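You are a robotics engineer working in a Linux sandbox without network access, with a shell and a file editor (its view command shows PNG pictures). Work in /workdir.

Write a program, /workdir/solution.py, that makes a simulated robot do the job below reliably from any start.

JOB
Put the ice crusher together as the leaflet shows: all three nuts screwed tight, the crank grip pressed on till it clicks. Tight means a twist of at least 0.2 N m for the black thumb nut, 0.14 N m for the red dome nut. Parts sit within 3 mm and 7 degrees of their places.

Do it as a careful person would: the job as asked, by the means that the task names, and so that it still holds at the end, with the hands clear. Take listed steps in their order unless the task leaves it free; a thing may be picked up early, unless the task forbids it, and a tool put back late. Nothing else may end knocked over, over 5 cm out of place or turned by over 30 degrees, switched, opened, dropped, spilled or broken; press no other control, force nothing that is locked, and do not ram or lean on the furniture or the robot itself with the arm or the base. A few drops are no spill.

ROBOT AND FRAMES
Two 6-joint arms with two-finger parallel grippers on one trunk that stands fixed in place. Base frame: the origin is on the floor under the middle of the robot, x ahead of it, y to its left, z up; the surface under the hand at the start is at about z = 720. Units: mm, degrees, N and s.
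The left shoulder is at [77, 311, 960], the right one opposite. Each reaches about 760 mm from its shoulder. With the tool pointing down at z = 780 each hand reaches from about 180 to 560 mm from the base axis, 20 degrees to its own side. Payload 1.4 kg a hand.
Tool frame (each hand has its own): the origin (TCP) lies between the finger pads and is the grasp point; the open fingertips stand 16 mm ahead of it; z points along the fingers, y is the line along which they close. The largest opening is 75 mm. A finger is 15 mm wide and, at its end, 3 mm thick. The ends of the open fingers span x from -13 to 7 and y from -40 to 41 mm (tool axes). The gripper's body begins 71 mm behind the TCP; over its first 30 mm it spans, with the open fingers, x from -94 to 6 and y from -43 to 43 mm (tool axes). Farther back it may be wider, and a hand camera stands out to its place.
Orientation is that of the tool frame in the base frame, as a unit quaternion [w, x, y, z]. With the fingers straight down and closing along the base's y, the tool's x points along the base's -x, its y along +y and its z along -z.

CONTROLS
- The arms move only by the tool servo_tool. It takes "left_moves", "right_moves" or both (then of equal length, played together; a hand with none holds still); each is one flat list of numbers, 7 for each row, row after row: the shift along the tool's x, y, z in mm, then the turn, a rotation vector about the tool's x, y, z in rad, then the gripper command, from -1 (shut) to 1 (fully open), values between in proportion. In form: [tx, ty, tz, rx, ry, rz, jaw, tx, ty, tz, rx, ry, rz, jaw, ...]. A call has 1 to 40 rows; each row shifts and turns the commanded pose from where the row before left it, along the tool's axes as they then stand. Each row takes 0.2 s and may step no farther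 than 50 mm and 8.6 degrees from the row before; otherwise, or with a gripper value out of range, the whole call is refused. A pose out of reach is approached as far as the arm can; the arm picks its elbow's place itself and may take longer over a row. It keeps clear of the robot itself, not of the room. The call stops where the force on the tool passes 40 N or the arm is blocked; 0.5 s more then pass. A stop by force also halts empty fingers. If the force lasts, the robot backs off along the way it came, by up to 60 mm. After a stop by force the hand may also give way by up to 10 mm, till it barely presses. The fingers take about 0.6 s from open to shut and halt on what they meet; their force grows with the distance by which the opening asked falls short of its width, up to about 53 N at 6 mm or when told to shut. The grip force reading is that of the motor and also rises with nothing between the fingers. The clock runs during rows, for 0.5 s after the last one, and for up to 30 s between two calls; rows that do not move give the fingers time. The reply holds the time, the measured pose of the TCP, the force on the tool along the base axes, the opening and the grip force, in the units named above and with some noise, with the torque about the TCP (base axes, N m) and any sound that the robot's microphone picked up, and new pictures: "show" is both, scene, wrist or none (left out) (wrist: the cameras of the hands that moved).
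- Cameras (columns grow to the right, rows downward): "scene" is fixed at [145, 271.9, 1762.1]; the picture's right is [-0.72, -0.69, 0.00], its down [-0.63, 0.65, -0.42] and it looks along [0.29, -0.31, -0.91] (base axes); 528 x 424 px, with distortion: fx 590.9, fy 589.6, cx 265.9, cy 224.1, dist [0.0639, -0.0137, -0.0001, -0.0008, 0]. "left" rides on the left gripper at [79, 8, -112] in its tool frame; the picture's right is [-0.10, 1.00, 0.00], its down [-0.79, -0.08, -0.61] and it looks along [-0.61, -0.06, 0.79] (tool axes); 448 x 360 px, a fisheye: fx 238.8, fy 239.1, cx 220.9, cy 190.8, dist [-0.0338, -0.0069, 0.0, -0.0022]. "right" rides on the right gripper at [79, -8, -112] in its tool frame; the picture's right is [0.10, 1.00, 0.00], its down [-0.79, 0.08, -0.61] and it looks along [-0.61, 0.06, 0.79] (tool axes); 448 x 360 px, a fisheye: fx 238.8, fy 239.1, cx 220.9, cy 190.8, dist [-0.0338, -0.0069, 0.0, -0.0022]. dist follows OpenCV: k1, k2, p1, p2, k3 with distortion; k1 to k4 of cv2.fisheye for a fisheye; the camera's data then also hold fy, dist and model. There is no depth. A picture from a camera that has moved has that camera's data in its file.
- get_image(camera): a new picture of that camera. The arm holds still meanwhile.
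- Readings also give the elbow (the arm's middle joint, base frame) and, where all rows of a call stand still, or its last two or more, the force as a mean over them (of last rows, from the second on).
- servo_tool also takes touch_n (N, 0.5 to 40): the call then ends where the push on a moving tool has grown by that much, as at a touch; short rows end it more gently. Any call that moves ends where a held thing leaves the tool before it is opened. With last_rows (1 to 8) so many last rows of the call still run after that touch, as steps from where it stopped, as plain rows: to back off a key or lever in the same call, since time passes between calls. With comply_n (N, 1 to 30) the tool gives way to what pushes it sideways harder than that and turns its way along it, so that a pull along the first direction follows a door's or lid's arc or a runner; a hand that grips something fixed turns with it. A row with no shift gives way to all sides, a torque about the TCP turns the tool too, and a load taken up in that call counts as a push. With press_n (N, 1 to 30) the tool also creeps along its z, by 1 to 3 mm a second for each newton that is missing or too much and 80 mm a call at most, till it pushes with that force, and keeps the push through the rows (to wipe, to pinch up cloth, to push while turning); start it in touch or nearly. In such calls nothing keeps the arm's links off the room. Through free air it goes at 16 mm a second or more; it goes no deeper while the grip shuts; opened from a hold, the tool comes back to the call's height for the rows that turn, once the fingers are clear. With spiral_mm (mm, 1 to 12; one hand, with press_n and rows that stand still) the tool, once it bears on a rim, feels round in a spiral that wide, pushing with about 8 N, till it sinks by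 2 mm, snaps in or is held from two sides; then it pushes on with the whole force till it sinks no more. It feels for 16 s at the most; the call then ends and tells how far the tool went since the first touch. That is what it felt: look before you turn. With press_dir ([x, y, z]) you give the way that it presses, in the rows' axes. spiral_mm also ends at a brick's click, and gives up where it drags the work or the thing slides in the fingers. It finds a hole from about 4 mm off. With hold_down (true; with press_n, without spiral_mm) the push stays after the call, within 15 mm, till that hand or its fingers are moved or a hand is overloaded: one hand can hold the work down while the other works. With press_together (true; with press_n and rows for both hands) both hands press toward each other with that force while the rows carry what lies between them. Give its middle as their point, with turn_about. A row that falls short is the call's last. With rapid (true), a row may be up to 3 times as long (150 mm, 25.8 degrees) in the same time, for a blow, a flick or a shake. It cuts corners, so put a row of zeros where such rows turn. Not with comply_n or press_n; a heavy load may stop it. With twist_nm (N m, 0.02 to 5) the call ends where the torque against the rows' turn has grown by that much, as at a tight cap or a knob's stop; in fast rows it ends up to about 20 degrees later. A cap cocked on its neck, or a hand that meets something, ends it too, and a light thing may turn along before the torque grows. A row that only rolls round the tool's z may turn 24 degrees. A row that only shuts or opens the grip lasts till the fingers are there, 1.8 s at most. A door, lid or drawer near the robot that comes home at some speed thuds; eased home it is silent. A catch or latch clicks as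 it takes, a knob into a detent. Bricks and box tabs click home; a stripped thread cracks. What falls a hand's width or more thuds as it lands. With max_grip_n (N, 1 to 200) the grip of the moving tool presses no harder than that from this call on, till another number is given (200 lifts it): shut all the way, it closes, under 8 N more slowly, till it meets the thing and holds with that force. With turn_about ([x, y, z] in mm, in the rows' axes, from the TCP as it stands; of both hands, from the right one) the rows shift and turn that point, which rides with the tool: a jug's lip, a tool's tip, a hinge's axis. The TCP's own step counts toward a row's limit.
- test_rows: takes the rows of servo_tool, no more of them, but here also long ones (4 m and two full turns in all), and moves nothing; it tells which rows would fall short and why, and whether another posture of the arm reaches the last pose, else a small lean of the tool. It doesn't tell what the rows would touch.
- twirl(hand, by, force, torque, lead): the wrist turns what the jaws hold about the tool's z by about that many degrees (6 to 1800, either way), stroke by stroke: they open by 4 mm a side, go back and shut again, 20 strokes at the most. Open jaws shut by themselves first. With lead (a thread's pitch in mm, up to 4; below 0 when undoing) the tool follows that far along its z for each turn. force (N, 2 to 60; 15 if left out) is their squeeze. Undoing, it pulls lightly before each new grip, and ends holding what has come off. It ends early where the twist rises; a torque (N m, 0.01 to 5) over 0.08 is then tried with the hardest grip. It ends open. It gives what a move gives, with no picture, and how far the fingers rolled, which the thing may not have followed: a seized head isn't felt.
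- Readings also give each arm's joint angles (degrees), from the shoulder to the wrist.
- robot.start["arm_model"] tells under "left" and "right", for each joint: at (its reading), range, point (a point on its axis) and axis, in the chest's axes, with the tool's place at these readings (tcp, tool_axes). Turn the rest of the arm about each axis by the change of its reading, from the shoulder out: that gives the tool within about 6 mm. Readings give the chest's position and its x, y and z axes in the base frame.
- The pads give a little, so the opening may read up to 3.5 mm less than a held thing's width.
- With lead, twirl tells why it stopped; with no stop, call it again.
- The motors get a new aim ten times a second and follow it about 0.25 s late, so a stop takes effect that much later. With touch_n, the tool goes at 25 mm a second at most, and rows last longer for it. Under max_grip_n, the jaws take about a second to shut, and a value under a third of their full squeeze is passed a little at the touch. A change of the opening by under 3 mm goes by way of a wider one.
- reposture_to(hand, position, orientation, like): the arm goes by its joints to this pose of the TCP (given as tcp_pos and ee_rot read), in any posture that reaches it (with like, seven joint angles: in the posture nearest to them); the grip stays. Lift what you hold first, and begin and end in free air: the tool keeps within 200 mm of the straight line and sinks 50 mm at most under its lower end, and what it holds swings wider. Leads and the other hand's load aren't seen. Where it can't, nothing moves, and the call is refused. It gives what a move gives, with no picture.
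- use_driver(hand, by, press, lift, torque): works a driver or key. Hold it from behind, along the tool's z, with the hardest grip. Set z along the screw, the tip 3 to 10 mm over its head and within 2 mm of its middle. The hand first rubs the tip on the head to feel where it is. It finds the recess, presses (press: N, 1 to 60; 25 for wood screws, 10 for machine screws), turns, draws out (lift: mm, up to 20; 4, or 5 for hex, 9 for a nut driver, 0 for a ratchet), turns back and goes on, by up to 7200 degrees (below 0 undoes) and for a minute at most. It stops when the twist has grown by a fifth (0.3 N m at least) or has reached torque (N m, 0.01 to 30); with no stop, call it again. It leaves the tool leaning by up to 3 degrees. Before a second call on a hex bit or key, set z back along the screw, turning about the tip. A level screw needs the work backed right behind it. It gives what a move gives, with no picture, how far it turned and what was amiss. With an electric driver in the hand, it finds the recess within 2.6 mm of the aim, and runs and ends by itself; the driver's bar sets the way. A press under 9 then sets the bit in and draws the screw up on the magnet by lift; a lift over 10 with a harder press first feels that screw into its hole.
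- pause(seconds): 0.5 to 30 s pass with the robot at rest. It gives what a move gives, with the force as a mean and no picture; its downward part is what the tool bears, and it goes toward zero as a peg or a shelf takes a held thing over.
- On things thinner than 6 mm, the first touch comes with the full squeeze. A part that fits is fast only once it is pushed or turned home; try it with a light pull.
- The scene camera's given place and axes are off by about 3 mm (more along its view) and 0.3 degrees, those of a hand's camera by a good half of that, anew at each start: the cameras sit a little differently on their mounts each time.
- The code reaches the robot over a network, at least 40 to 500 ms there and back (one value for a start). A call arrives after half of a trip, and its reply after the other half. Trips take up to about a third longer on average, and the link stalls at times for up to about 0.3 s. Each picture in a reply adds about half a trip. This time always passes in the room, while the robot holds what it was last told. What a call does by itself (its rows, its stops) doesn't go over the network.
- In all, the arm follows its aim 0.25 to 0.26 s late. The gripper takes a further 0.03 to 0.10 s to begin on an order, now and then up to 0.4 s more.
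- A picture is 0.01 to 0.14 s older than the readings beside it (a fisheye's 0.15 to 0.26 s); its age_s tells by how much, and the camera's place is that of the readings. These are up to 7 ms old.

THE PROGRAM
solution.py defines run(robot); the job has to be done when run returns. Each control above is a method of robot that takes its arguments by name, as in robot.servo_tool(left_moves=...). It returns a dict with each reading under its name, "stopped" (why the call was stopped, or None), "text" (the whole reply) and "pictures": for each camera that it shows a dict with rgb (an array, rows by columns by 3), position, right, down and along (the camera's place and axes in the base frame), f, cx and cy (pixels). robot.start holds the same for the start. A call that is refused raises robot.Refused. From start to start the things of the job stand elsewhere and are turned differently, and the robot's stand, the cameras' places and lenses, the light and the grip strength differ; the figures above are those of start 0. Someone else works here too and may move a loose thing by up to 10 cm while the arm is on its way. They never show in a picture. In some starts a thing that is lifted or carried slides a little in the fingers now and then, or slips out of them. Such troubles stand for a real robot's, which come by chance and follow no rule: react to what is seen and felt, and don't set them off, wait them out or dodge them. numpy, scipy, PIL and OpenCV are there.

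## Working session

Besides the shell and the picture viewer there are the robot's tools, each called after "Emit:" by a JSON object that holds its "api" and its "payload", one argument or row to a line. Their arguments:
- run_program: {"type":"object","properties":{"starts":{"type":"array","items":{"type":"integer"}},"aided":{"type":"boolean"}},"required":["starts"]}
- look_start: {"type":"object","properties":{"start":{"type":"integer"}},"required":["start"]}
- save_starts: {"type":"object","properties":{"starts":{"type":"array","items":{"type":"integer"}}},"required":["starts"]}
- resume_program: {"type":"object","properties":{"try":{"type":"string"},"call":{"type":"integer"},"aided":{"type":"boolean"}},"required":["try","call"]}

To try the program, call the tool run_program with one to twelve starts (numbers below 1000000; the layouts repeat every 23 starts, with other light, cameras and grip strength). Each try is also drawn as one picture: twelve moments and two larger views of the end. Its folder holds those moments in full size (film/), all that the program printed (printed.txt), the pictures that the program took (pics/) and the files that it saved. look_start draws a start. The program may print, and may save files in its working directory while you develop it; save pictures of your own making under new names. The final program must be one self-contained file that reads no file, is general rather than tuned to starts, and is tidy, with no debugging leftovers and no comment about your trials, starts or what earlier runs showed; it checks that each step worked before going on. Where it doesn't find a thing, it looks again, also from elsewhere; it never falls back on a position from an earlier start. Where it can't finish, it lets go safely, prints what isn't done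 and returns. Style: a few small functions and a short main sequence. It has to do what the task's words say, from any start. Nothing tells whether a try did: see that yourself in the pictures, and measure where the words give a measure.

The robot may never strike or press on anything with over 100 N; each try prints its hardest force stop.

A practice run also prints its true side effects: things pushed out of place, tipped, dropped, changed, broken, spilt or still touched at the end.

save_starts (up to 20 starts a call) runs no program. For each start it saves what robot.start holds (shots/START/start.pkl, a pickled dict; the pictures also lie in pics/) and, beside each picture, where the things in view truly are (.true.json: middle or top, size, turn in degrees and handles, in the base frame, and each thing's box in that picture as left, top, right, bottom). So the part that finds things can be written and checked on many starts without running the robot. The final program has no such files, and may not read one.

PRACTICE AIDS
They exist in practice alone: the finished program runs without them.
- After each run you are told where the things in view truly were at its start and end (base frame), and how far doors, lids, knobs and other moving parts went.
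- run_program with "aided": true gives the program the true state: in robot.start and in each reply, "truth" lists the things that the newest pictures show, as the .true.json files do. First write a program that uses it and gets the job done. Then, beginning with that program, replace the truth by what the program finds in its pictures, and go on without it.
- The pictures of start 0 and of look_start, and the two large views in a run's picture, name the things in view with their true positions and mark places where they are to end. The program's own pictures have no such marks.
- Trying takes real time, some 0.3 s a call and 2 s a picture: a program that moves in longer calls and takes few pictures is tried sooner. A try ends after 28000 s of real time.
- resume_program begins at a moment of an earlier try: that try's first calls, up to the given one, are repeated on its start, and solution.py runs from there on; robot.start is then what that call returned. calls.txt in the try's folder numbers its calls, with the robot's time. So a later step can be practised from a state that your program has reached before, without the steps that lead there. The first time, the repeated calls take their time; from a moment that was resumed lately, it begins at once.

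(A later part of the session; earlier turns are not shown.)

```bash
cd /workdir; cat src/30_* src/40_*
```

```text
# ---------------------------------------------------------------- fitting models to pictures

# Each material's log of red over green, of blue over green and of brightness; and their spreads.
TINTS = {'mat': (-.11, .05, 4.5, .035, .035, .25), 'wood': (.17, -.27, 4.9, .045, .05, .35),
         'red': (.9, -.03, 4.1, .25, .1, .5), 'blue': (-.5, .85, 4.2, .3, .25, .5),
         'brass': (.2, -.75, 4.2, .12, .22, .4), 'white': (0, -.02, 5.2, .04, .04, .2),
         'black': (0, 0, 3.7, .09, .11, .28), 'steel': (.04, -.02, 4.6, .11, .1, .35)}


def materials(rgb):
    """For each material a map of the log of its likelihood."""
    r, g, b = np.log(rgb + 10).transpose(2, 0, 1)
    tint = np.dstack([r - g, b - g, (r + g + b) / 3])
    like = {look: np.exp(-.5 * (((tint - t[:3]) / t[3:]) ** 2).sum(2)) for look, t in TINTS.items()}
    rival = {look: .1 + 2 * (like['mat'] + like['wood']) * (look not in ('mat', 'wood')) for look in TINTS}
    return {look: np.float32(np.log(like[look] / (like[look] + rival[look]) + .05)) for look in TINTS}


def camera_pose(picture):
    u, _, v = np.linalg.svd(np.c_[picture['right'], picture['down'], picture['along']])
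    return pose(picture['position'], u @ v)


class View:
    """A picture, the Body that took it and the bodies that may be seen in it."""

    def __init__(self, picture, camera, bodies=()):
        self.camera, self.bodies = camera, list(bodies)
        self.focal, self.centre = np.array([picture['f'], picture['fy']]), np.array([picture['cx'], picture['cy']])
        self.dist, self.fisheye = np.array(picture['dist']), picture['model'] == 'fisheye'
        rgb = np.asarray(picture['rgb'], np.float32)
        lit = ndimage.binary_fill_holes(cv2.blur(rgb.max(2), (3, 3)) > 9) if self.fisheye else np.ones(rgb.shape[:2])
        self.usable = cv2.erode(np.uint8(lit), np.ones((7, 7)), borderValue=0) > 0
        self.rgb = rgb * np.float32(90 / np.median(rgb.mean(2)[self.usable]))
        self.soft = cv2.GaussianBlur(self.rgb, (0, 0), 1.2)

    def bend(self, a):
        """The lens: from the angle off its axis (fisheye) or that angle's tangent to the picture's radius."""
        k = self.dist[:4] if self.fisheye else self.dist[[0, 1, 4]]
        return a * np.polyval([*k[::-1], 1], np.minimum(a, 1.3) ** 2)

    def project(self, points):
        X = moved(inv(self.camera.T), points)
        r = np.hypot(X[..., 0], X[..., 1]) + 1e-9
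        a = np.arctan2(r, X[..., 2]) if self.fisheye else r / np.maximum(X[..., 2], 1)
        return X[..., :2] * (self.bend(a) / r)[..., None] * self.focal + self.centre

    def rays(self, pixels):
        xy = (pixels - self.centre) / self.focal
        a = r = np.linalg.norm(xy, axis=-1, keepdims=True) + 1e-9
        for _ in range(6):
            a = a * r / self.bend(a)
        a = a if self.fisheye else np.arctan(a)
        return np.concatenate([xy / r * np.sin(a), np.cos(a)], -1) @ self.camera.T[:3, :3].T

    def holds(self, pixels):
        return lookup(np.float32(self.usable), pixels) > .5

    def covered(self, bodies, margin):
        """The pixels that these bodies cover, or come so near to."""
        pixels = np.indices(self.usable.shape)[::-1, 1::3, 1::3].transpose(1, 2, 0)
        hit = cast(bodies, self.camera.T[:3, 3], self.rays(pixels.reshape(-1, 2)))[1] >= 0
        hit = cv2.resize(np.uint8(hit).reshape(pixels.shape[:2]), self.usable.shape[::-1])
        return ndimage.maximum_filter(hit, 2 * margin + 1) > 0

    def freeze(self, arm, chest):
        """Makes the view independent of the hand's later moves, and blanks out the robot; its fingers tell what grey is."""
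        grey = np.median(self.rgb[self.usable & self.covered(arm.fingers, 0)], axis=0)
        self.materials = materials(cv2.GaussianBlur(self.rgb, (0, 0), .7) * grey.mean() / grey)
        self.usable &= ~self.covered([*arm.fingers, arm.palm, chest], 6)
        self.camera = Body('camera', local=arm.camera.local, parent=copy.copy(arm.hand))
        return self

    def slopes(self, points):
        """Pixels per mm of each point's shift along the base axes."""
        return (self.project(points[:, None] + .01 * np.eye(3)) - self.project(points)[:, None]).swapaxes(1, 2) / .01


def lookup(image, pixels):
    """The image's values at pixels of any shape."""
    flat = np.float32(pixels).reshape(-1, 2)
    if not len(flat):
        return np.zeros(pixels.shape[:-1] + image.shape[2:])
    padded = np.pad(flat, ((0, -len(flat) % 512), (0, 0))).reshape(-1, 512, 2)
    values = cv2.remap(image, padded, None, cv2.INTER_LINEAR).reshape(-1, *image.shape[2:])
    return values[:len(flat)].reshape(pixels.shape[:-1] + image.shape[2:])


class Outline:
    """The points of some bodies at which a view should show a step in colour."""

    def __init__(self, view, bodies, gap=3.5):
        self.view, self.bodies = view, bodies
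        eye, points, tangents, owner = view.camera.T[:3, 3], [], [], []
        for i, body in enumerate(bodies):
            T = body.T
            spacing = gap * max(np.linalg.norm(moved(T, body.middle) - eye), 110) / view.focal[0]
            for solid in body.solids:
                p, t = solid.edges(moved(inv(T), eye), spacing)
                points.append(moved(T, p))
                tangents.append(t @ T[:3, :3].T)
                owner.append(np.full(len(p), i))
        points, tangents, owner = np.vstack(points), np.vstack(tangents), np.concatenate(owner)
        pixels = view.project(points)
        inside = view.holds(pixels)
        points, tangents, owner, pixels = points[inside], tangents[inside], owner[inside], pixels[inside]
        normals = unit(view.project(points + .1 * tangents) - pixels)[:, ::-1] * [1, -1]
        scene = list(bodies) + [b for b in view.bodies if b not in bodies]
        depth, index, colour = cast(scene, eye, view.rays(np.vstack([pixels + .5 * normals, pixels - .5 * normals])))
        n, reach = len(points), np.linalg.norm(points - eye, axis=1)
        gone = depth.reshape(2, n) - reach
        touches = (index.reshape(2, n) == owner) & (gone < 8)
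        hidden = (gone < -np.where(index.reshape(2, n) == owner, 7, 1.5)).any(0)
        keep = touches.any(0) & ~hidden & (np.linalg.norm(colour[:n] - colour[n:], axis=1) > 18)
        self.points, self.pixels, self.normals, self.owner = points[keep], pixels[keep], normals[keep], owner[keep]
        self.colours = colour.reshape(2, n, 3)[:, keep]
        self.local = self.points.copy()
        for i, body in enumerate(bodies):
            self.local[self.owner == i] = moved(inv(body.T), self.points[self.owner == i])

    def search(self, reach):
        """Finds the steps in colour of the expected kind within reach pixels across each point."""
        s = np.arange(-reach - 1.5, reach + 1.6, .5)
        line = self.pixels[:, None] + s[:, None] * self.normals[:, None]
        aside = self.normals[:, None, ::-1] * [1, -1]
        rgb = sum(lookup(self.view.rgb, line + k * aside) for k in (-1, 0, 1)) / 3
        rise, step = (rgb[:, 4:] - rgb[:, :-4]), (self.colours[0] - self.colours[1])[:, None]
        along = (rise * unit(step)).sum(2)
        astray = np.sqrt(np.maximum((rise ** 2).sum(2) - along ** 2, 0))
        before, peak, after = along[:, :-2], along[:, 1:-1], along[:, 2:]
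        worth = np.clip((peak - .6 * astray[:, 1:-1] - 3) / (.3 * np.linalg.norm(step, axis=2) + 8), 0, 1)
        worth *= (peak > before) & (peak >= after) & self.view.holds(line[:, 3:-3])
        offset = s[3:-3] + .25 * (before - after) / np.minimum(before - 2 * peak + after, -1e-6) * (worth > 0)
        best = np.argsort(-worth * np.exp(-.5 * (offset / reach) ** 2), axis=1)[:, :4]
        self.worth, self.offset = np.take_along_axis(worth, best, 1), np.take_along_axis(offset, best, 1)
        return self

    def misfit(self, sigma):
        """For each point: how far the edge lies across it (pixels), and how sure that is."""
        for i, body in enumerate(self.bodies):
            self.points[self.owner == i] = moved(body.T, self.local[self.owner == i])
        gap = self.offset - ((self.view.project(self.points) - self.pixels) * self.normals).sum(1, keepdims=True)
        weight = self.worth * np.exp(-.5 * (gap / sigma) ** 2)
        total = weight.sum(1)
        return (weight * gap).sum(1) / (total + 1e-9), total / (total + .25) * self.worth.max(1, initial=0)

    def flow(self, free):
        """Pixels that each point moves for each mm and degree of each free body's pose."""
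        slope = self.view.slopes(self.points)
        J, seer = np.zeros((len(slope), 2, 6 * len(free))), self.view.camera.chain()
        for k, body in enumerate(free):
            sign = np.array([body in b.chain() for b in self.bodies])[self.owner] - 1. * (body in seer)
            if sign.any():
                T = body.T
                lever = np.cross(self.points[:, None] - T[:3, 3], slope) * DEG
                J[..., 6 * k:6 * k + 6] = sign[:, None, None] * np.dstack([slope @ T[:3, :3], lever @ T[:3, :3]])
        return J

    def likeness(self, pixels, pick=slice(None)):
        """How well the picture shows the picked points' steps in colour at other pixels (0 to 1), coarsely."""
        rise = lookup(self.view.soft, pixels + 2 * self.normals[pick]) - lookup(self.view.soft, pixels - 2 * self.normals[pick])
        step = np.float32(self.colours[0, pick] - self.colours[1, pick])
        along = np.einsum('...ij,ij->...i', rise, unit(step))
        astray = np.sqrt(np.maximum(np.einsum('...j,...j->...', rise, rise) - along ** 2, 0))
        return np.clip((along - .6 * astray) / (.5 * np.linalg.norm(step, axis=1) + 10), 0, 1)


def sweep(views, body, targets=None):
    """Tries poses all over a body's prior and leaves it at the best: the start for a fit from far off."""
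    outlines = [Outline(v, [b for b in v.bodies if b.solids and (targets is None or b in targets)], 5) for v in views]
    spread = np.linalg.cholesky(np.linalg.inv(body.info))
    picks = [slice(0, None, len(o.points) // 300 + 1) for o in outlines]
    flows = [o.flow([body])[pick] @ spread for o, pick in zip(outlines, picks)]
    stack = np.vstack(flows).reshape(-1, 6)
    if len(stack) < 20:
        return
    _, sizes, ways = np.linalg.svd(stack / np.sqrt(len(stack) / 2), full_matrices=False)
    steps = [np.linspace(-2.7, 2.7, 2 * int(min(size * 1.1, 10)) + 1) * (size * 1.1 >= 1) for size in sizes[:4]]
    tries = np.array(list(itertools.product(*steps)))
    tries = tries[np.linalg.norm(tries, axis=1) < 3.2] @ ways[:4]
    score = sum(o.likeness(o.pixels[pick] + np.einsum('nij,kj->kni', flow, tries), pick).sum(1)
                for o, pick, flow in zip(outlines, picks, flows))
    body.local = body.local @ from_twist(spread @ tries[np.argmax(score * (1 - .015 * (tries ** 2).sum(1)))])


def fit(views, free, targets=None, reaches=(6, 3)):
    """Moves the free bodies till the targets' outlines lie on the pictures' edges; gives the information gained."""
    for reach in reaches:
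        seen = [(v, [b for b in v.bodies if b.solids and (targets is None or b in targets)]) for v in views]
        outlines = [Outline(view, bodies).search(reach) for view, bodies in seen if bodies]
        slopes = [np.einsum('ni,nij->nj', o.normals, o.flow(free)) for o in outlines]
        for sigma in np.geomspace(reach / 2, max(reach / 5, .7), 6):
            H, g = np.zeros((6 * len(free),) * 2), np.zeros(6 * len(free))
            for outline, J in zip(outlines, slopes):
                gap, weight = outline.misfit(sigma)
                weight = weight / (1 + .3 * sigma ** 2)
                H, g = H + J.T * weight @ J, g + J.T @ (weight * gap)
            gained = H.copy()
            for k, body in enumerate(free):
                own = slice(6 * k, 6 * k + 6)
                H[own, own] += body.info
                g[own] -= body.info @ to_twist(inv(body.belief) @ body.local)
            for body, step in zip(free, np.linalg.solve(H, g).reshape(-1, 6)):
                body.local = body.local @ from_twist(step)
    return gained


def evidence(views, *bodies):
    """For each point of the bodies' expected edges: how surely a view shows it."""
    return np.concatenate([Outline(view, bodies).search(2).misfit(.8)[1] for view in views] + [[]])


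def support(views, *bodies):
    """The share of the bodies' expected edges that the views show; a few points count for little."""
    sure = evidence(views, *bodies)
    return sure.sum() / (.8 * len(sure) + 5)



# ---------------------------------------------------------------- the arms

LOWEST, HIGHEST = np.array([-130, -80, 28, -82, -80, -110.]), np.array([130, 112, 168, 83, 80, 110.])
JERK = np.array([.25, .3, .45, .3, .3, .3])          # the least that a stuck joint moves when it breaks loose
STIFF = np.array([1.4, 1.4, 1.4, .175, .175, .175])  # N m for each degree by which a joint trails its command
FOREARM, ELBOW_BEND = np.hypot(60, 245), np.arctan2(60, 245)


def forward(q):
    """The tool's pose in the shoulder's frame."""
    return (spin(2, q[0]) @ shift(20) @ spin(1, q[1]) @ shift(z=264) @ spin(1, q[2]) @ shift(-60, 0, 245)
            @ spin(1, q[3]) @ shift(z=74) @ spin(0, -q[4]) @ spin(2, q[5]) @ shift(44, 0, 166.35))


def backward(T):
    """The joint angles for a pose in the shoulder's frame; the elbow is straight if it is too far."""
    wrist = moved(T, np.array([-44, 0, -166.35]))
    M = spin(2, -heading(wrist)) @ T
    lean = np.arctan2(M[0, 2], M[2, 2]) % (2 * np.pi)
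    r, z = np.hypot(*wrist[:2]) - 20 - 74 * np.sin(lean), wrist[2] - 74 * np.cos(lean)
    bend = np.arccos(np.clip((r * r + z * z - 264 ** 2 - FOREARM ** 2) / (2 * 264 * FOREARM), -1, 1))
    upper = np.arctan2(r, z) - np.arctan2(FOREARM * np.sin(bend), 264 + FOREARM * np.cos(bend))
    return np.array([heading(wrist) * DEG, upper, bend + ELBOW_BEND, lean - upper - bend - ELBOW_BEND,
                     np.arcsin(np.clip(M[1, 2], -1, 1)), np.arctan2(M[1, 0], M[1, 1])]) / DEG


def leeway(q):
    """How far the joints are from their limits."""
    return min((q - LOWEST).min(), (HIGHEST - q).min())


def levers(q):
    """How the tool's position changes with each joint (mm a degree)."""
    return (np.array([forward(q + d)[:3, 3] for d in .1 * np.eye(6)]) - forward(q)[:3, 3]).T / .1


def strain(q):
    """How far each joint's command must lead for the hand to lift with 1 N."""
    return levers(q)[2] / (1000 * DEG) / STIFF


def aimed(yaw, pitch):
    """A tool that points down, with its fingers swung ahead by the pitch, toward the heading yaw."""
    return spin(2, yaw) @ spin(1, 180 - pitch)


class Kinematics:
    """Links an arm's readings to its true pose, and learns their errors from the pictures (a Kalman filter).

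    The errors: offsets of the joints, of the shoulder and of the tool, and a rest that fades as the arm moves on.
    """
    REST = np.array([1.5, 1.5, 1.5, .3, .3, .3])

    def __init__(self, sign):
        self.shoulder, self.error = shift(60, 300 * sign, 960), np.zeros(24)
        self.last = np.array([0, 35, 90, 45, 0, 0.])
        self.spread = np.diag(np.r_[1, 1, 1, 3, 2.5, 1.5, [12] * 3, [.7] * 3, [1.5] * 3, [.5] * 3, self.REST] ** 2)
        self.learn(self.last, self.shoulder @ forward(self.last), firmness(7, 7, 7, 99, 99, 99))

    def pose_at(self, q, error=None):
        e = self.error if error is None else error
        return self.shoulder @ from_twist(e[6:12]) @ forward(q + e[:6]) @ from_twist(e[12:18] + e[18:])

    def joints_for(self, T):
        return backward(self.ends[0] @ T @ self.ends[1]) - self.error[:6]

    def slopes(self, q):
        back = inv(self.pose_at(q))
        return np.array([to_twist(back @ self.pose_at(q, self.error + d)) for d in .01 * np.eye(24)]).T / .01

    def expect(self, q):
        """The true pose to expect at these joints, and how firmly."""
        keep = np.r_[np.ones(18), np.full(6, np.exp(-np.linalg.norm(q - self.last) / 30 - .1))]
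        self.error, self.last = self.error * keep, q
        self.spread = self.spread * np.outer(keep, keep) + np.diag((1 - keep ** 2) * np.tile(self.REST, 4) ** 2)
        J = self.slopes(q)
        return self.pose_at(q), np.linalg.inv(J @ self.spread @ J.T)

    def learn(self, q, T, gained):
        """Takes in the best guess of the true pose at these joints, and the information that a picture added."""
        J = self.slopes(q)
        cross = self.spread @ J.T
        for _ in range(2):
            self.error = self.error + cross @ np.linalg.solve(J @ cross, to_twist(inv(self.pose_at(q)) @ T))
        self.spread = self.spread - cross @ np.linalg.solve(np.eye(6) + gained @ J @ cross, gained) @ cross.T
        self.ends = inv(self.shoulder @ from_twist(self.error[6:12])), inv(from_twist(self.error[12:18] + self.error[18:]))


class Arm:
    """One arm with its gripper and camera; its moves make up for the joints' friction."""

    def __init__(self, robot, side):
        self.robot, self.side, self.sign = robot, side, 1 if side == 'left' else -1
        self.model, self.jaw, self.load, self.clicked = Kinematics(self.sign), 1, None, False
        self.hand, self.hulls = Body('hand'), hand_body(self.sign)
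        self.palm = Body('palm', [box('hand', (-94, 8), (-70, 70), (-100, -63))], parent=self.hand, gap=30)
        self.fingers = [Body('finger', finger(s), parent=self.hand, gap=30) for s in SIDES]
        self.friction, self.sag = np.array([.3, 1.15, .78, .75, .63, .45]), np.zeros(6)
        self.read(robot.start)
        mount = inv(self.model.shoulder @ forward(self.q)) @ camera_pose(robot.start['pictures'][side])
        self.camera = Body('camera', local=mount, parent=self.hand, info=firmness(1.5, 1.5, 1.5, .01, .01, .01))
        self.command = self.q

    def read(self, reply):
        """Takes in a reply's readings; the tool's position makes the rounded joint angles finer."""
        j, mirror = reply[self.side + '_joint angles'], -self.sign
        q = np.array([mirror * j[0], j[1], j[3], j[4], mirror * (90 - j[5]), mirror * j[6]])
        J, gap = levers(q), reply[self.side + '_tcp_pos'] - (self.model.shoulder @ forward(q))[:3, 3]
        self.q = q + J.T @ np.linalg.solve(J @ J.T + 8 * np.eye(3), gap)
        self.reply, self.width, self.twist = reply, reply[self.side + '_width'], reply[self.side + '_moment'][2]
        self.clicked |= any(sound in reply['text'].partition('heard')[2] for sound in ('snap', 'click'))
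        self.hand.put(self.model.pose_at(self.q))
        for s, body in zip(SIDES, self.fingers):
            body.local = shift(y=s * self.width / 2)

    def rows(self, commands):
        """The rows that take the commanded pose through these joint angles."""
        rows, here = [], forward(self.command)
        for there in map(forward, commands):
            step = to_twist(inv(here) @ there)
            count = int(max(np.linalg.norm(step[:3]) / 49, np.linalg.norm(step[3:]) / 8.5)) + 1
            for k in range(count):
                back = from_twist(step * -k / count)[:3, :3]
                rows.append([*back @ step[:3] / count, *step[3:] * DEG / count, self.jaw])
            here = there
        return np.array(rows)

    def send(self, commands, **options):
        """Plays joint commands; tells whether they ran to their end."""
        rows = self.rows(commands)
        for k in range(0, len(rows), 40):
            self.read(self.robot.servo_tool(**{self.side + '_moves': rows[k:k + 40].ravel().tolist()}, **options))
            if self.reply['stopped'] or 'out of reach' in self.reply['text']:
                self.command = self.q
                if self.load and 'left the tool' in self.reply['text']:
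                    raise Setback(f'the {self.load.name} has slipped out')
                return False
        self.command = commands[-1]
        return True

    def neutral(self, q):
        """The command that holds the joints at q with friction to spare on both sides."""
        return q + self.sag + (KINDS[self.load.name].weight * strain(q) if self.load else 0)

    def follow(self, path, rest=2, free=True, **options):
        """Moves through joint angles, one row each, with the command ahead of each joint by its friction."""
        commands, way, at, start = [], np.zeros(6), self.q, self.q
        for q in path:
            moves = abs(q - at) > .08
            way, at = np.where(moves, np.sign(q - at), way), np.where(moves, q, at)
            commands.append(self.neutral(at) + way * self.friction)
        done = self.send(commands + commands[-1:] * rest, **options)
        if done and free:
            short = np.clip(at - self.q, -.8, .8) * (way != 0)
            short = np.where(abs(self.q - start) > .15, short, way * np.maximum(abs(short) - JERK, 0))
            self.sag = np.clip(.95 * self.sag + .25 * short, -.7, .7)
            self.friction = np.clip(self.friction + .2 * way * short, .15, 1.8)
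        return done

    def line(self, T, pace):
        """Joint angles along the straight way to a pose, so many mm a row."""
        here = self.hand.T
        step = to_twist(inv(here) @ T)
        count = int(max(np.linalg.norm(step[:3]) / pace, np.linalg.norm(step[3:]) / 7)) + 1
        return [self.model.joints_for(here @ from_twist(step * k / count)) for k in range(1, count + 1)]

    def go(self, T, pace=12, within=np.inf, **options):
        """Moves straight to a pose, and corrects till the tool is within so many mm of it."""
        done = self.follow(self.line(T, pace), **options)
        for _ in range(3):
            if done and np.linalg.norm((inv(T) @ self.hand.T)[:3, 3]) > within:
                goal = self.model.joints_for(T)
                done = self.follow([np.where(abs(goal - self.q) > .6 * JERK, goal, self.q)])
        return done

    def nudge(self, points, by):
        """Shifts points of the hand sideways by the wrist alone, which spares them the jerks of the big joints."""
        joints, step = [3, 4, 5][:len(points) + 1], np.zeros(6)
        own = moved(inv(self.hand.T), points)
        J = np.array([(moved(self.model.pose_at(self.q + d), own) - points)[:, :2].ravel() for d in .1 * np.eye(6)]).T / .1
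        step[joints] = np.linalg.lstsq(J[:, joints], by[:, :2].ravel(), rcond=None)[0].clip(-3, 3)
        step *= abs(step) > .11
        run_up = -.5 * np.sign(step) * (abs(step) < JERK)
        self.follow(self.q + np.vstack([run_up] * 3 * int(run_up.any()) + [np.linspace(run_up, step, 5)[1:]]))

    def shoulder_step(self, up):
        return np.array([0, up / levers(self.q)[2, 1], 0, 0, 0, 0])

    def hoist(self, up):
        """Lifts the hand by the shoulder alone."""
        self.follow(self.q + np.linspace(0, 1, 4)[1:, None] * self.shoulder_step(up), free=False)

    def lean(self, drop, push, swing=np.zeros((4, 6))):
        """Sinks by the shoulder alone by so many mm and then pushes down, while the wrist swings by these angles."""
        spring = strain(self.q)
        lead = np.clip(-push * spring, -.7 * self.friction, .7 * self.friction)
        lead[1] = self.friction[1] - push * spring[1]
        start, step = self.neutral(self.q), self.shoulder_step(-drop) + lead
        self.send([*(start + np.linspace(0, 1, 4)[1:, None] * step), *(start + step + swing)])

    def bear(self, push):
        """Pushes straight down on what the hand touches."""
        goal = self.neutral(self.q) - push * strain(self.q) + [0, self.friction[1] * (push > 0), 0, 0, 0, 0]
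        self.send([*np.linspace(self.command, goal, 5)[1:], goal, goal])

    def anchor(self):
        """Gives the command afresh, since a stop or many rows leave it a little unknown."""
        command = self.neutral(self.q)
        T = self.model.shoulder @ forward(command)
        turn = np.roll(Rotation.from_matrix(T[:3, :3]).as_quat(), 1)
        with contextlib.suppress(self.robot.Refused):
            self.read(self.robot.reposture_to(hand=self.side, position=T[:3, 3].tolist(), orientation=turn.tolist()))
            self.command = command

    def set_jaw(self, width):
        """The fingers go to this opening during the next move."""
        self.jaw = float(np.clip(width / 37.5 - 1, -1, 1))

    def open_to(self, width, force=200):
        self.set_jaw(width)
        self.send([self.command], max_grip_n=force)
```

```bash
cd /workdir; cat src/50_* src/60_*
```

```text
# ---------------------------------------------------------------- what stands on the table

FLAT, LEANING = firmness(2, 2, .05, .05, .05, 2), firmness(2, 2, 2, 4, 4, 3)
IN_HAND, SEATED = firmness(1.5, 1.5, 1.5, 2, 2, 3), firmness(.6, .6, .3, .3, .3, 2)
SWIVELS = firmness(.3, .3, .3, .3, .3, 6)


def hand_hulls(arm, width):
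    """The hand's convex pieces, each with its offset."""
    hulls = [(hull, np.zeros(3)) for hull in arm.hulls]
    return hulls + [(hull, np.array([0, s * width / 2, 0])) for s, f in zip(SIDES, arm.fingers) for hull in f.solids]


def along(stops, pace):
    """Joint angles along a broken line, at most so many degrees apart."""
    return np.vstack([np.linspace(a, b, int(abs((b - a) * [1.2, 1.2, 1.2, 1, 1, .8]).max() / pace) + 2)[1:]
                      for a, b in zip(stops, stops[1:])])


def track(view, part):
    """A held part may have slid between the pads, so it is also sought farther off."""
    local, belief, info, found = part.local, part.belief, part.info, support([view], part)
    part.put(local, part.parent, adjoint(local).T @ firmness(4, .6, 4, 1.5, 7, 1.5) @ adjoint(local))
    sweep([view], part, [part])
    fit([view], [part], [part], (6, 4, 2))
    off, gain = to_twist(inv(belief) @ part.local), support([view], part) - found
    if gain > (.01 if off @ IN_HAND @ off > 16 else .08):
        part.put(part.local, part.parent, IN_HAND)
    else:
        part.local, part.belief, part.info = local, belief, info


class Room:
    """The obstacles, as points, and how far a hand stays from them."""

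    def __init__(self, bench, without=None):
        bodies = [b for b in bench.known + bench.furniture if without not in b.chain() and not bench.holder(b)]
        self.ground, self.points = bench.ground, np.vstack([moved(b.T, b.skin) for b in bodies])
        self.few = thinned(self.points, 9)
        self.tree = cKDTree(self.few)

    def limb_gap(self, T, q):
        """The least distance between anything and the wrist or forearm behind a hand at T."""
        wrist = T @ shift(-44, 0, -166.35) @ spin(2, -q[5])
        bent = wrist @ spin(0, q[4])
        forearm = bent @ shift(z=-74) @ spin(1, -q[3])
        steps = np.arange(0, -220, -30)[:, None]
        cores = np.vstack([moved(wrist, steps[:3] * [1, 0, 0]), moved(bent, steps[1:3] * UP), moved(forearm, steps * UP)])
        return self.tree.query(cores)[0].min() - 42

    def gap(self, hulls, T, limit, rough=False):
        """The least distance, up to a limit, between anything and these pieces of a hand at T."""
        corners = moved(T, np.vstack([hull.corners + offset for hull, offset in hulls]))
        points = self.few if rough else self.points
        points = points[points[:, 2] > corners[:, 2].min() - limit]
        points = moved(inv(T), points[((points > corners.min(0) - limit) & (points < corners.max(0) + limit)).all(1)])
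        return min(limit, (corners[:, 2] - self.ground(corners, 4)).min() + 3,
                   *(hull.distance(points - offset).min(initial=limit) for hull, offset in hulls))


class Bench:
    """The robot and all that it knows of the table."""

    def __init__(self, robot):
        self.robot, self.arms = robot, [Arm(robot, side) for side in ('left', 'right')]
        self.board, self.random = Body('board', SHAPES['board'], gap=50), np.random.default_rng(0)
        self.parts = [Body(name, SHAPES[name]) for name in ['stand'] + [name for name, _ in STEPS]]
        leaflet = Hull('paper', [(x, y, z) for x in (-215, 305) for y, z in ((235, 0), (370, 270), (420, 270), (420, 0))])
        self.kept_free, self.mishaps = [], []
        self.chest = Body('chest', [box('hand', (0, 162), (-440, 440), (800, 856))], gap=12)
        self.furniture = [self.chest, Body('leaflet', [leaflet], parent=self.board, gap=12)]

    @property
    def known(self):
        """The parts whose whereabouts are known; a lost one has no prior."""
        return [part for part in self.parts if self.holder(part) or part.chain()[-1].info is not None]

    def part(self, name):
        return next(part for part in self.parts if part.name == name)

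    def holder(self, body):
        return next((arm for arm in self.arms if arm.hand in body.chain()), None)

    def ground(self, points, margin=0):
        x, y, _ = abs(moved(inv(self.board.T), points)).T
        return np.where((x < 299 + margin) & (y < 149 + margin), BOARD, TABLE)

    def lay(self, part, T, eye=None):
        """Notes that a part lies loose at about this pose; it is slid along the line of sight till it has support."""
        for _ in range(2):
            skin = moved(T, part.skin)
            ray = UP if eye is None else unit(eye - skin.mean(0))
            T = shift(*ray * (self.ground(skin) - skin[:, 2]).max() / ray[2]) @ T
        on_edge = np.ptp(self.ground(skin, 3) + self.ground(skin, -3)) > 0 and part.name != 'stand'
        if tilt_of(T) < 35 and not on_edge:
            part.put(shift(*T[:2, 3], self.ground(skin).max()) @ spin(2, heading(T[:2, 0])), None, FLAT)
        else:
            part.put(T, None, LEANING)

    def shoot(self, arm):
        picture = self.robot.get_image(camera=arm.side)['pictures'][arm.side]
        expected, firm = arm.model.expect(arm.q)
        arm.hand.put(expected, None, firm)
        return View(picture, arm.camera, [self.board, *self.known, *arm.fingers, arm.palm])

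    def look(self, arm, *subjects):
        """Takes a picture; measures the hand's pose from the things around it, and the subjects' poses too."""
        view, things = self.shoot(arm), [self.board] + self.known
        marks = [b for b in things if not self.holder(b) and not set(b.chain()) & set(subjects)]
        sweep([view], arm.hand, marks)
        fit([view], [arm.hand], marks, (6, 3))
        for body in subjects:
            if body.info is not SEATED:
                sweep([view], body, [b for b in things if body in b.chain()])
        gained = fit([view], [arm.hand, *subjects], things, (4, 2))
        arm.model.learn(arm.q, arm.hand.local, gained[:6, :6] / 4)
        if arm.load in subjects:
            track(view, arm.load)
        return view

    def route(self, arm, goal):
        """Joint angles along a way to the goal that keeps clear of everything."""
        room, hulls = Room(self), hand_hulls(arm, max(arm.width, 37.5 * (arm.jaw + 1)))
        if arm.load:
            hulls.append((Hull('hand', moved(arm.load.local, arm.load.skin[::5])), np.zeros(3)))

        def gap(q):
            T = arm.model.pose_at(q)
            return min(room.gap(hulls, T, 25, True), room.limb_gap(T, q))

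        def free(q):
            return gap(q) >= min(25, *(least - 2 + 1.5 * abs(q - end).max() for end, least in ends))

        ends = [(q, gap(q)) for q in (arm.q, goal)]
        for attempt in range(600):
            size = min(attempt / 40, 1) ** .5
            lift = self.random.uniform([-12, -40, -20, -25, -15, -30], [12, -5, 30, 25, 15, 30], (2, 6)) * size
            vias = np.clip([arm.q + lift[0], goal + lift[1]], LOWEST, HIGHEST)
            stops = [arm.q, *(vias if attempt else []), goal]
            if all(map(free, self.random.permutation(along(stops, 2)))):
                return along(stops, 6)
        raise Setback(f'no free way for the {arm.side} hand')

    def travel(self, arm, T):
        done = arm.follow(self.route(arm, arm.model.joints_for(T)), rest=3)
        trouble = arm.reply['stopped']
        arm.anchor()
        if not done:
            raise Setback(trouble or f'the {arm.side} arm fell short')

    def park(self, arm):
        T = shift(250, 470 * arm.sign, 1000) @ aimed(35 * arm.sign, 0)
        if np.linalg.norm(arm.hand.T[:3, 3] - T[:3, 3]) > 40:
            self.travel(arm, T)

    def visit(self, arm, T):
        """Takes a hand to a pose, with the other one out of its way."""
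        self.park(self.arms[arm is self.arms[0]])
        self.travel(arm, T)


# ---------------------------------------------------------------- choosing a hand and a pinch

HOVER = 45
PITCHES, ODD_PITCHES = (0, 15, 30, 42, 52), (-45, -36, -28, 58)
FINGERTIP = np.array([(7, 0, 14.5), (0, 0, 16), (-9, 0, 12), (-28, 0, -14)])
TURNS = range(0, 360, 15)


def raised(T, by):
    return shift(z=by) @ T


def turned(T, degrees):
    return pose(T[:3, 3], (spin(2, degrees) @ T)[:3, :3])


def withdrawn(T, by):
    """A hand's pose farther up, with the same things between its fingers; near the chest it also moves ahead."""
    way = np.array([.5 * (T[0, 3] < 215), 0, 1])
    return shift(*by * (way - T[:3, 1] * (T[:3, 1] @ way))) @ T


def span(part, pinch):
    """How wide a part is between the pads: across its axis, or from foot to top."""
    return KINDS[part.name].width if abs(pinch[2, 1]) < .7 else np.ptp(part.skin[:, 2])


def pinch_at(tip, pitch, aside=0):
    """The hand's pose in a part's frame with the fingertips at this height."""
    drop = -moved(aimed(0, pitch), FINGERTIP)[:, 2].min()
    return shift(-1.5 - pitch / (20 if pitch > 0 else 6.5), aside, tip + drop) @ aimed(0, pitch)


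def pinches(name, pitches):
    """The hand's possible poses in a part's frame, each with its pitch."""
    kind, places = KINDS[name], [spin(2, turn) for turn in TURNS if name != 'crank' or abs(wrap(turn, 180)) <= 30]
    if name == 'stand':
        places = [shift(s * STUD) @ place for s in SIDES for place in places if s * place[0, 0] < .6]
    for tip, pitch, s in itertools.product(kind.tips, pitches, SIDES if kind.aside else (1,)):
        if name != 'stand' or pitch >= 30 + 10 * (tip < 70):
            yield from ((place @ pinch_at(tip, pitch, s * kind.aside), pitch) for place in places)


class Chooser:
    """Rates poses of a hand by how well they are reached and how clear of things they are."""

    def __init__(self, bench, part=None):
        self.room, self.known, self.mishaps = Room(bench, part), {}, bench.mishaps
        self.chest = bench.chest.skin[bench.chest.skin[:, 0] > 120]

    def cost(self, arm, T, width, heights, fine=0):
        """Fine moves want a well bent elbow."""
        key = arm.side, width, heights, fine, *T[:3].round(1).ravel()
            self.known[key] = self.rate(arm, T, width, heights, fine)

    def rate(self, arm, T, width, heights, fine):
        joints = np.array([arm.model.joints_for(withdrawn(T, h)) for h in (heights[0], heights[-1])])
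        free = min(map(leeway, joints))
        if free < 0:
            return np.inf
        hulls = hand_hulls(arm, min(width, 75))
        gap = self.room.limb_gap(raised(T, heights[0]), joints[0])
        for at in (withdrawn(T, h) for h in heights if gap >= 2.5):
            gap = min(gap, self.room.gap(hulls, at, 12), self.chest_gap(hulls, at))
        if gap < 2.5:
            return np.inf
        straight = max(75 - joints[:, 2].mean(), 0) ** 2 / 300
        unlucky = sum(abs(joints[0] - q).max() < 20 for side, q in self.mishaps if side == arm.side)
        return 12 / (free + 3) + 12 / gap + abs(joints[0, 4:]).sum() / 60 + fine * straight + 1.5 * unlucky

    def chest_gap(self, hulls, T):
        """The robot keeps its hand, and the camera a little less so, away from its chest."""
        points = moved(inv(T), self.chest[np.linalg.norm(self.chest - T[:3, 3], axis=1) < 200])
        return min(hull.distance(points - offset).min(initial=99) - (3 if k == 3 else 16)
                   for k, (hull, offset) in enumerate(hulls))

    def opening(self, arm, part, pinch):
        """The cost of pinching a part, and the opening to come down with: a narrower one if there is little room."""
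        for spare, risk in ((26, 0), (13, 2)):
            width = span(part, pinch) + spare
            cost = self.cost(arm, part.T @ pinch, width, (0, 20, HOVER), .3) + risk
            if cost < np.inf:
                break
        return cost, width

    def taking(self, arm, part, pinch):
        return self.opening(arm, part, pinch)[0]

    def fitting(self, arm, name, T):
        """The cost of fitting a part, if the hand would be at T with the part on its seat."""
        kind = KINDS[name]
        heights = kind.release, (kind.release + kind.entry) / 2, kind.entry + 10, kind.clear + 25
        return self.cost(arm, T, kind.width + 10, heights) + self.cost(arm, T, kind.width, (kind.entry,), 3) / 3


def choose(bench, part, goals):
    """The best (arm, pinch, goal) by which one pinch takes the part to one of the goals; None if there is none."""
    chooser, best = Chooser(bench, part), (np.inf, None)
    swings = (-25, 0, 25) if part.name == 'crank' else (0,)
    for arm, (pinch, pitch) in itertools.product(bench.arms, pinches(part.name, PITCHES) if tilt_of(part.T) < 45 else ()):
        cost = abs(pitch - 15) / 25 + chooser.taking(arm, part, pinch)
        for goal in goals if cost < best[0] else ():
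            total = cost + np.mean([chooser.fitting(arm, part.name, goal @ spin(2, a) @ pinch) for a in swings])
            if total < best[0]:
                best = total, (arm, pinch, goal)
    return best[1]


def grasps(bench, part):
    """Every (cost, arm, pinch) that takes a loose part, whichever way up it lies; less firm ones are the last resort."""
    chooser, tilt, pitches = Chooser(bench, part), tilt_of(part.T), PITCHES + ODD_PITCHES
    if tilt < 45:
        firm = [pinch for pinch, _ in pinches(part.name, pitches)]
    else:
        waist = moved(part.T, (KINDS[part.name].tips[0] + 6) * UP)
        floor = bench.ground(waist[None])[0]
        yaws = TURNS if tilt > 135 else heading(part.T[:2, 2]) + np.arange(0, 360, 90 if part.radius < 25 else 180)
        firm = [inv(part.T) @ shift(*waist[:2], floor) @ spin(2, yaw) @ pinch_at(max(waist[2] - floor - 7, 2.5), pitch)
                for yaw in yaws for pitch in pitches]

    def rated(options, risk):
        costs = [(chooser.taking(arm, part, pinch) + risk, arm, pinch) for pinch in options for arm in bench.arms]
        return [option for option in costs if option[0] < np.inf]

    options = rated(firm, 0)
    if min((cost for cost, _, _ in options), default=9) > 5:
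        hands = [part.T @ pinch for pinch in firm]
        eased = [raised(T, 4.5) for T in hands] + [shift(*s * 4.5 * np.cross(UP, T[:3, 1])) @ T for T in hands for s in SIDES]
        eased += [turned(T, a) for T in hands for a in (-15, 15) if 45 < tilt < 135]
        options += rated([inv(part.T) @ T for T in eased], 1.5)
    return sorted(options, key=lambda option: option[0])


class Rests:
    """The free places on the board for a part, the nearest to the stand and the robot first."""

    def __init__(self, bench, part):
        self.part, self.board, self.chooser = part, bench.board.T, Chooser(bench, part)
        self.taken = cKDTree(np.vstack([self.chooser.room.few, *bench.kept_free])[:, :2])
        grid = moved(self.board, np.array(list(itertools.product(range(-260, 261, 26), range(-121, 122, 22), [9]))))
        room = self.taken.query(grid[:, :2])[0] - np.ptp(part.skin[:, 1]) / 2
        liking = np.linalg.norm(grid - bench.part('stand').T[:3, 3] * [.7, .7, 1], axis=1) - 4 * np.minimum(room, 50)
        self.spots = [grid[k] for k in np.argsort(liking) if room[k] > 14]

    def choose(self, arm, pinch, spot, tilt):
        """The cost and the hand's pose for setting the part down at a spot, with its axis tilted about so far."""
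        part, best = self.part, (np.inf, None)
        for pitch in (-30, -15, *PITCHES):
            held = aimed(0, pitch) @ inv(pinch)
            skin, askew = moved(held, part.skin), abs(tilt_of(held) - tilt)
            foot = np.r_[moved(held, part.middle)[:2], skin[:, 2].min()]
            for turn in TURNS if askew < 22 else ():
                place = shift(*spot) @ spin(2, turn) @ shift(*-foot)
                points, T = moved(place, skin[::9]), place @ aimed(0, pitch)
                cost = askew / 4 + self.chooser.cost(arm, T, span(part, pinch) + 14, (0, HOVER), .3)
                if (cost < best[0] and (abs(moved(inv(self.board), points)[:, :2]) < [296, 146]).all()
                        and self.taken.query(points[:, :2])[0].min() > 12):
                    best = cost, T
        return best


def choose_detour(bench, part, goals):
    """The (arm, pinch, hand's pose) for laying a part down so that it is easier to take to its seat, or None."""
    rests, options, tilt = Rests(bench, part), {}, 90 * round(tilt_of(part.T) / 90)
    for cost, arm, pinch in grasps(bench, part):
        options.setdefault((arm, round(pinch[2, 2], 1), round(pinch[2, 0], 1)), (cost, arm, pinch))
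    for aim, spot in itertools.product((max(tilt - 90, 0), tilt), rests.spots[:30] if options else ()):
        plans = [(rests.choose(arm, pinch, spot, aim), cost, arm, pinch) for cost, arm, pinch in options.values()]
        (cost, T), _, arm, pinch = min(plans, key=lambda plan: plan[0][0] + plan[1])
        if cost < np.inf and promising(bench, part, T @ inv(pinch), goals):
            return arm, pinch, T


def settled(part, T):
    """The pose into which a part tips when it is let go at T: on its foot, on its side or on its head."""
    tilt, middle = tilt_of(T), moved(T, part.middle)
    by = (90 * round(tilt / 90) - tilt) * unit(np.cross(UP, T[:3, 2]))
    return from_twist(np.r_[middle, by]) @ shift(*-middle) @ T


def promising(bench, part, T, goals):
    """Whether, from T, one more pinch would take the part to its seat, or onto its foot if it lies on its side."""
    before = part.local, part.parent, part.info
    bench.lay(part, settled(part, T))
    if tilt_of(T) > 45:
        good = any(cost < 6 and pinch[2, 2] < -.45 for cost, _, pinch in grasps(bench, part))
    else:
        good = not goals or choose(bench, part, goals) is not None
    part.put(*before)
    return good


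def hindrance(bench, part):
    """The loose part that keeps the hands from another one, or None."""
    loose = [other for other in bench.known[1:] if other.parent is None and other is not part]
    for other in sorted(loose, key=lambda other: np.linalg.norm((other.T - part.T)[:2, 3]) - other.radius)[:3]:
        info, other.info = other.info, None
        freed = grasps(bench, part)
        other.info = info
        if freed:
            return other


def barred(bench):
    """The loose parts that the growing assembly would keep the hands from."""
    future, parts, furniture = {'stand': bench.part('stand')}, [], bench.furniture
    for part, (name, x) in zip(bench.parts[1:], STEPS):
        if part in bench.known and part.parent is None and not any(cost < 7 for cost, _, _ in grasps(bench, part)):
            parts.append(part)
        future[name] = Body(name, SHAPES[name], shift(x, 0, KINDS[name].seat), future[KINDS[name].base])
        bench.furniture = bench.furniture + [future[name]]
    bench.furniture = furniture
    return parts


def handy(bench, T, reach):
    """Whether a stand at T is well within reach, with the board under both posts."""
    points = moved(T, np.array([(0, 0, 0), (-STUD, 0, 0), (STUD, 0, 0)]))
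    radii = np.hypot(points[:, 0] - 60, abs(points[:, 1]) - 300)
    return radii[0] < reach and radii.max() < reach + 25 and points[:, 0].min() > 300 and bench.ground(points, -5).min() == BOARD


def glide(start, end, pace):
    """Poses of the stand on its way from one pose to another, at most so many mm or degrees apart."""
    step = to_twist(inv(start) @ end)
    return [start @ from_twist(step * k) for k in np.linspace(0, 1, int(np.linalg.norm(step) / pace) + 2)]


def choose_berth(bench, stand):
    """The nearest place within reach to drag the stand to, and the parts that lie in the way."""
    plate, options = stand.solids[0], []
    loose = [(part, moved(part.T, thinned(part.skin, 8))) for part in bench.known if not part.parent and part is not stand]
    for x, y, turn in itertools.product(range(-150, 151, 25), range(-60, 61, 15), (-20, 0, 20)):
        T = bench.board.T @ shift(x, y, BOARD - TABLE) @ spin(2, turn)
        T = T @ spin(2, 180 * (T[:3, 0] @ stand.T[:3, 0] < 0))
        if handy(bench, T, 520) and (bench.ground(moved(T, plate.corners)) == BOARD).all():
            way = [inv(at) for at in glide(stand.T, T, 20)]
            blocking = [part for part, skin in loose if min(plate.distance(moved(back, skin)).min() for back in way) < 18]
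            cost = np.linalg.norm(to_twist(inv(stand.T) @ T)) + sum(15 + part.radius for part in blocking)
            options.append((cost, T, blocking))
    if not options:
        raise Setback('there is no place within reach for the stand')
    return min(options, key=lambda option: option[0])[1:]


def choose_view(bench, point, arms, skip=0, distances=(60, 110, 170, 240)):
    """A hand and a pose from which its camera sees a point well; skip passes over the best ones."""
    chooser, options = Chooser(bench), []
    for arm, pitch, turn, distance in itertools.product(arms, (0, 20, 40), (-45, 0, 45), distances):
        yaw = heading(point - arm.model.shoulder[:3, 3]) + turn
        T = shift(*point) @ aimed(yaw, pitch) @ shift(-40 + distance / 4, 0, -distance)
        cost, eye = chooser.cost(arm, T, 75, (-12, 0)), (T @ arm.camera.local)[:3, 3]
        if cost < np.inf:
            aims = point + 12 * np.array([(1, 0, 0), (-1, 0, 0), (0, 1, 0), (0, -1, 0), (0, 0, 1)]) - eye
            hidden = cast(bench.known, eye, unit(aims))[0] < np.linalg.norm(aims, axis=1) - 35
            options.append((cost + distance * (1 + pitch / 70) / 60 + 2 * hidden.sum(), arm, T))
    if not options:
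        raise Setback('no place to look from')
    return sorted(options, key=lambda option: option[0])[3 * skip % len(options)][1:]


def choose_strokes(bench, nut, axis):
    """The (arm, pinch, first and last angle) that turn a nut about its axis farthest in one stroke."""
    room, turns, best = Room(bench, nut), np.arange(-240, 241, 5), (-np.inf, None)
    for arm, pitch in itertools.product(bench.arms, (15, 30, 42, 52, 62)):
        pinch, hulls = pinch_at(KINDS[nut.name].tips[0], pitch), hand_hulls(arm, KINDS[nut.name].width + 10)
        poses = [axis @ spin(2, turn) @ pinch for turn in turns]
        joints = np.array([[arm.model.joints_for(raised(T, h)) for h in (0, 30)] for T in poses])
        runs, count = ndimage.label([min(map(leeway, q)) > 3 and q[0, 2] > 40 and room.gap(hulls, T, 6) > 3
                                     for T, q in zip(poses, joints)])
        for run in range(1, count + 1):
            arc = turns[runs == run]
            worth = min(np.ptp(arc), 200) - pitch
            if np.ptp(arc) >= 60 and worth > best[0]:
                best = worth, (arm, pinch, min(arc[-1] - 5, arc.mean() + 100), max(arc[0] + 5, arc.mean() - 100))
    return best[1]
```

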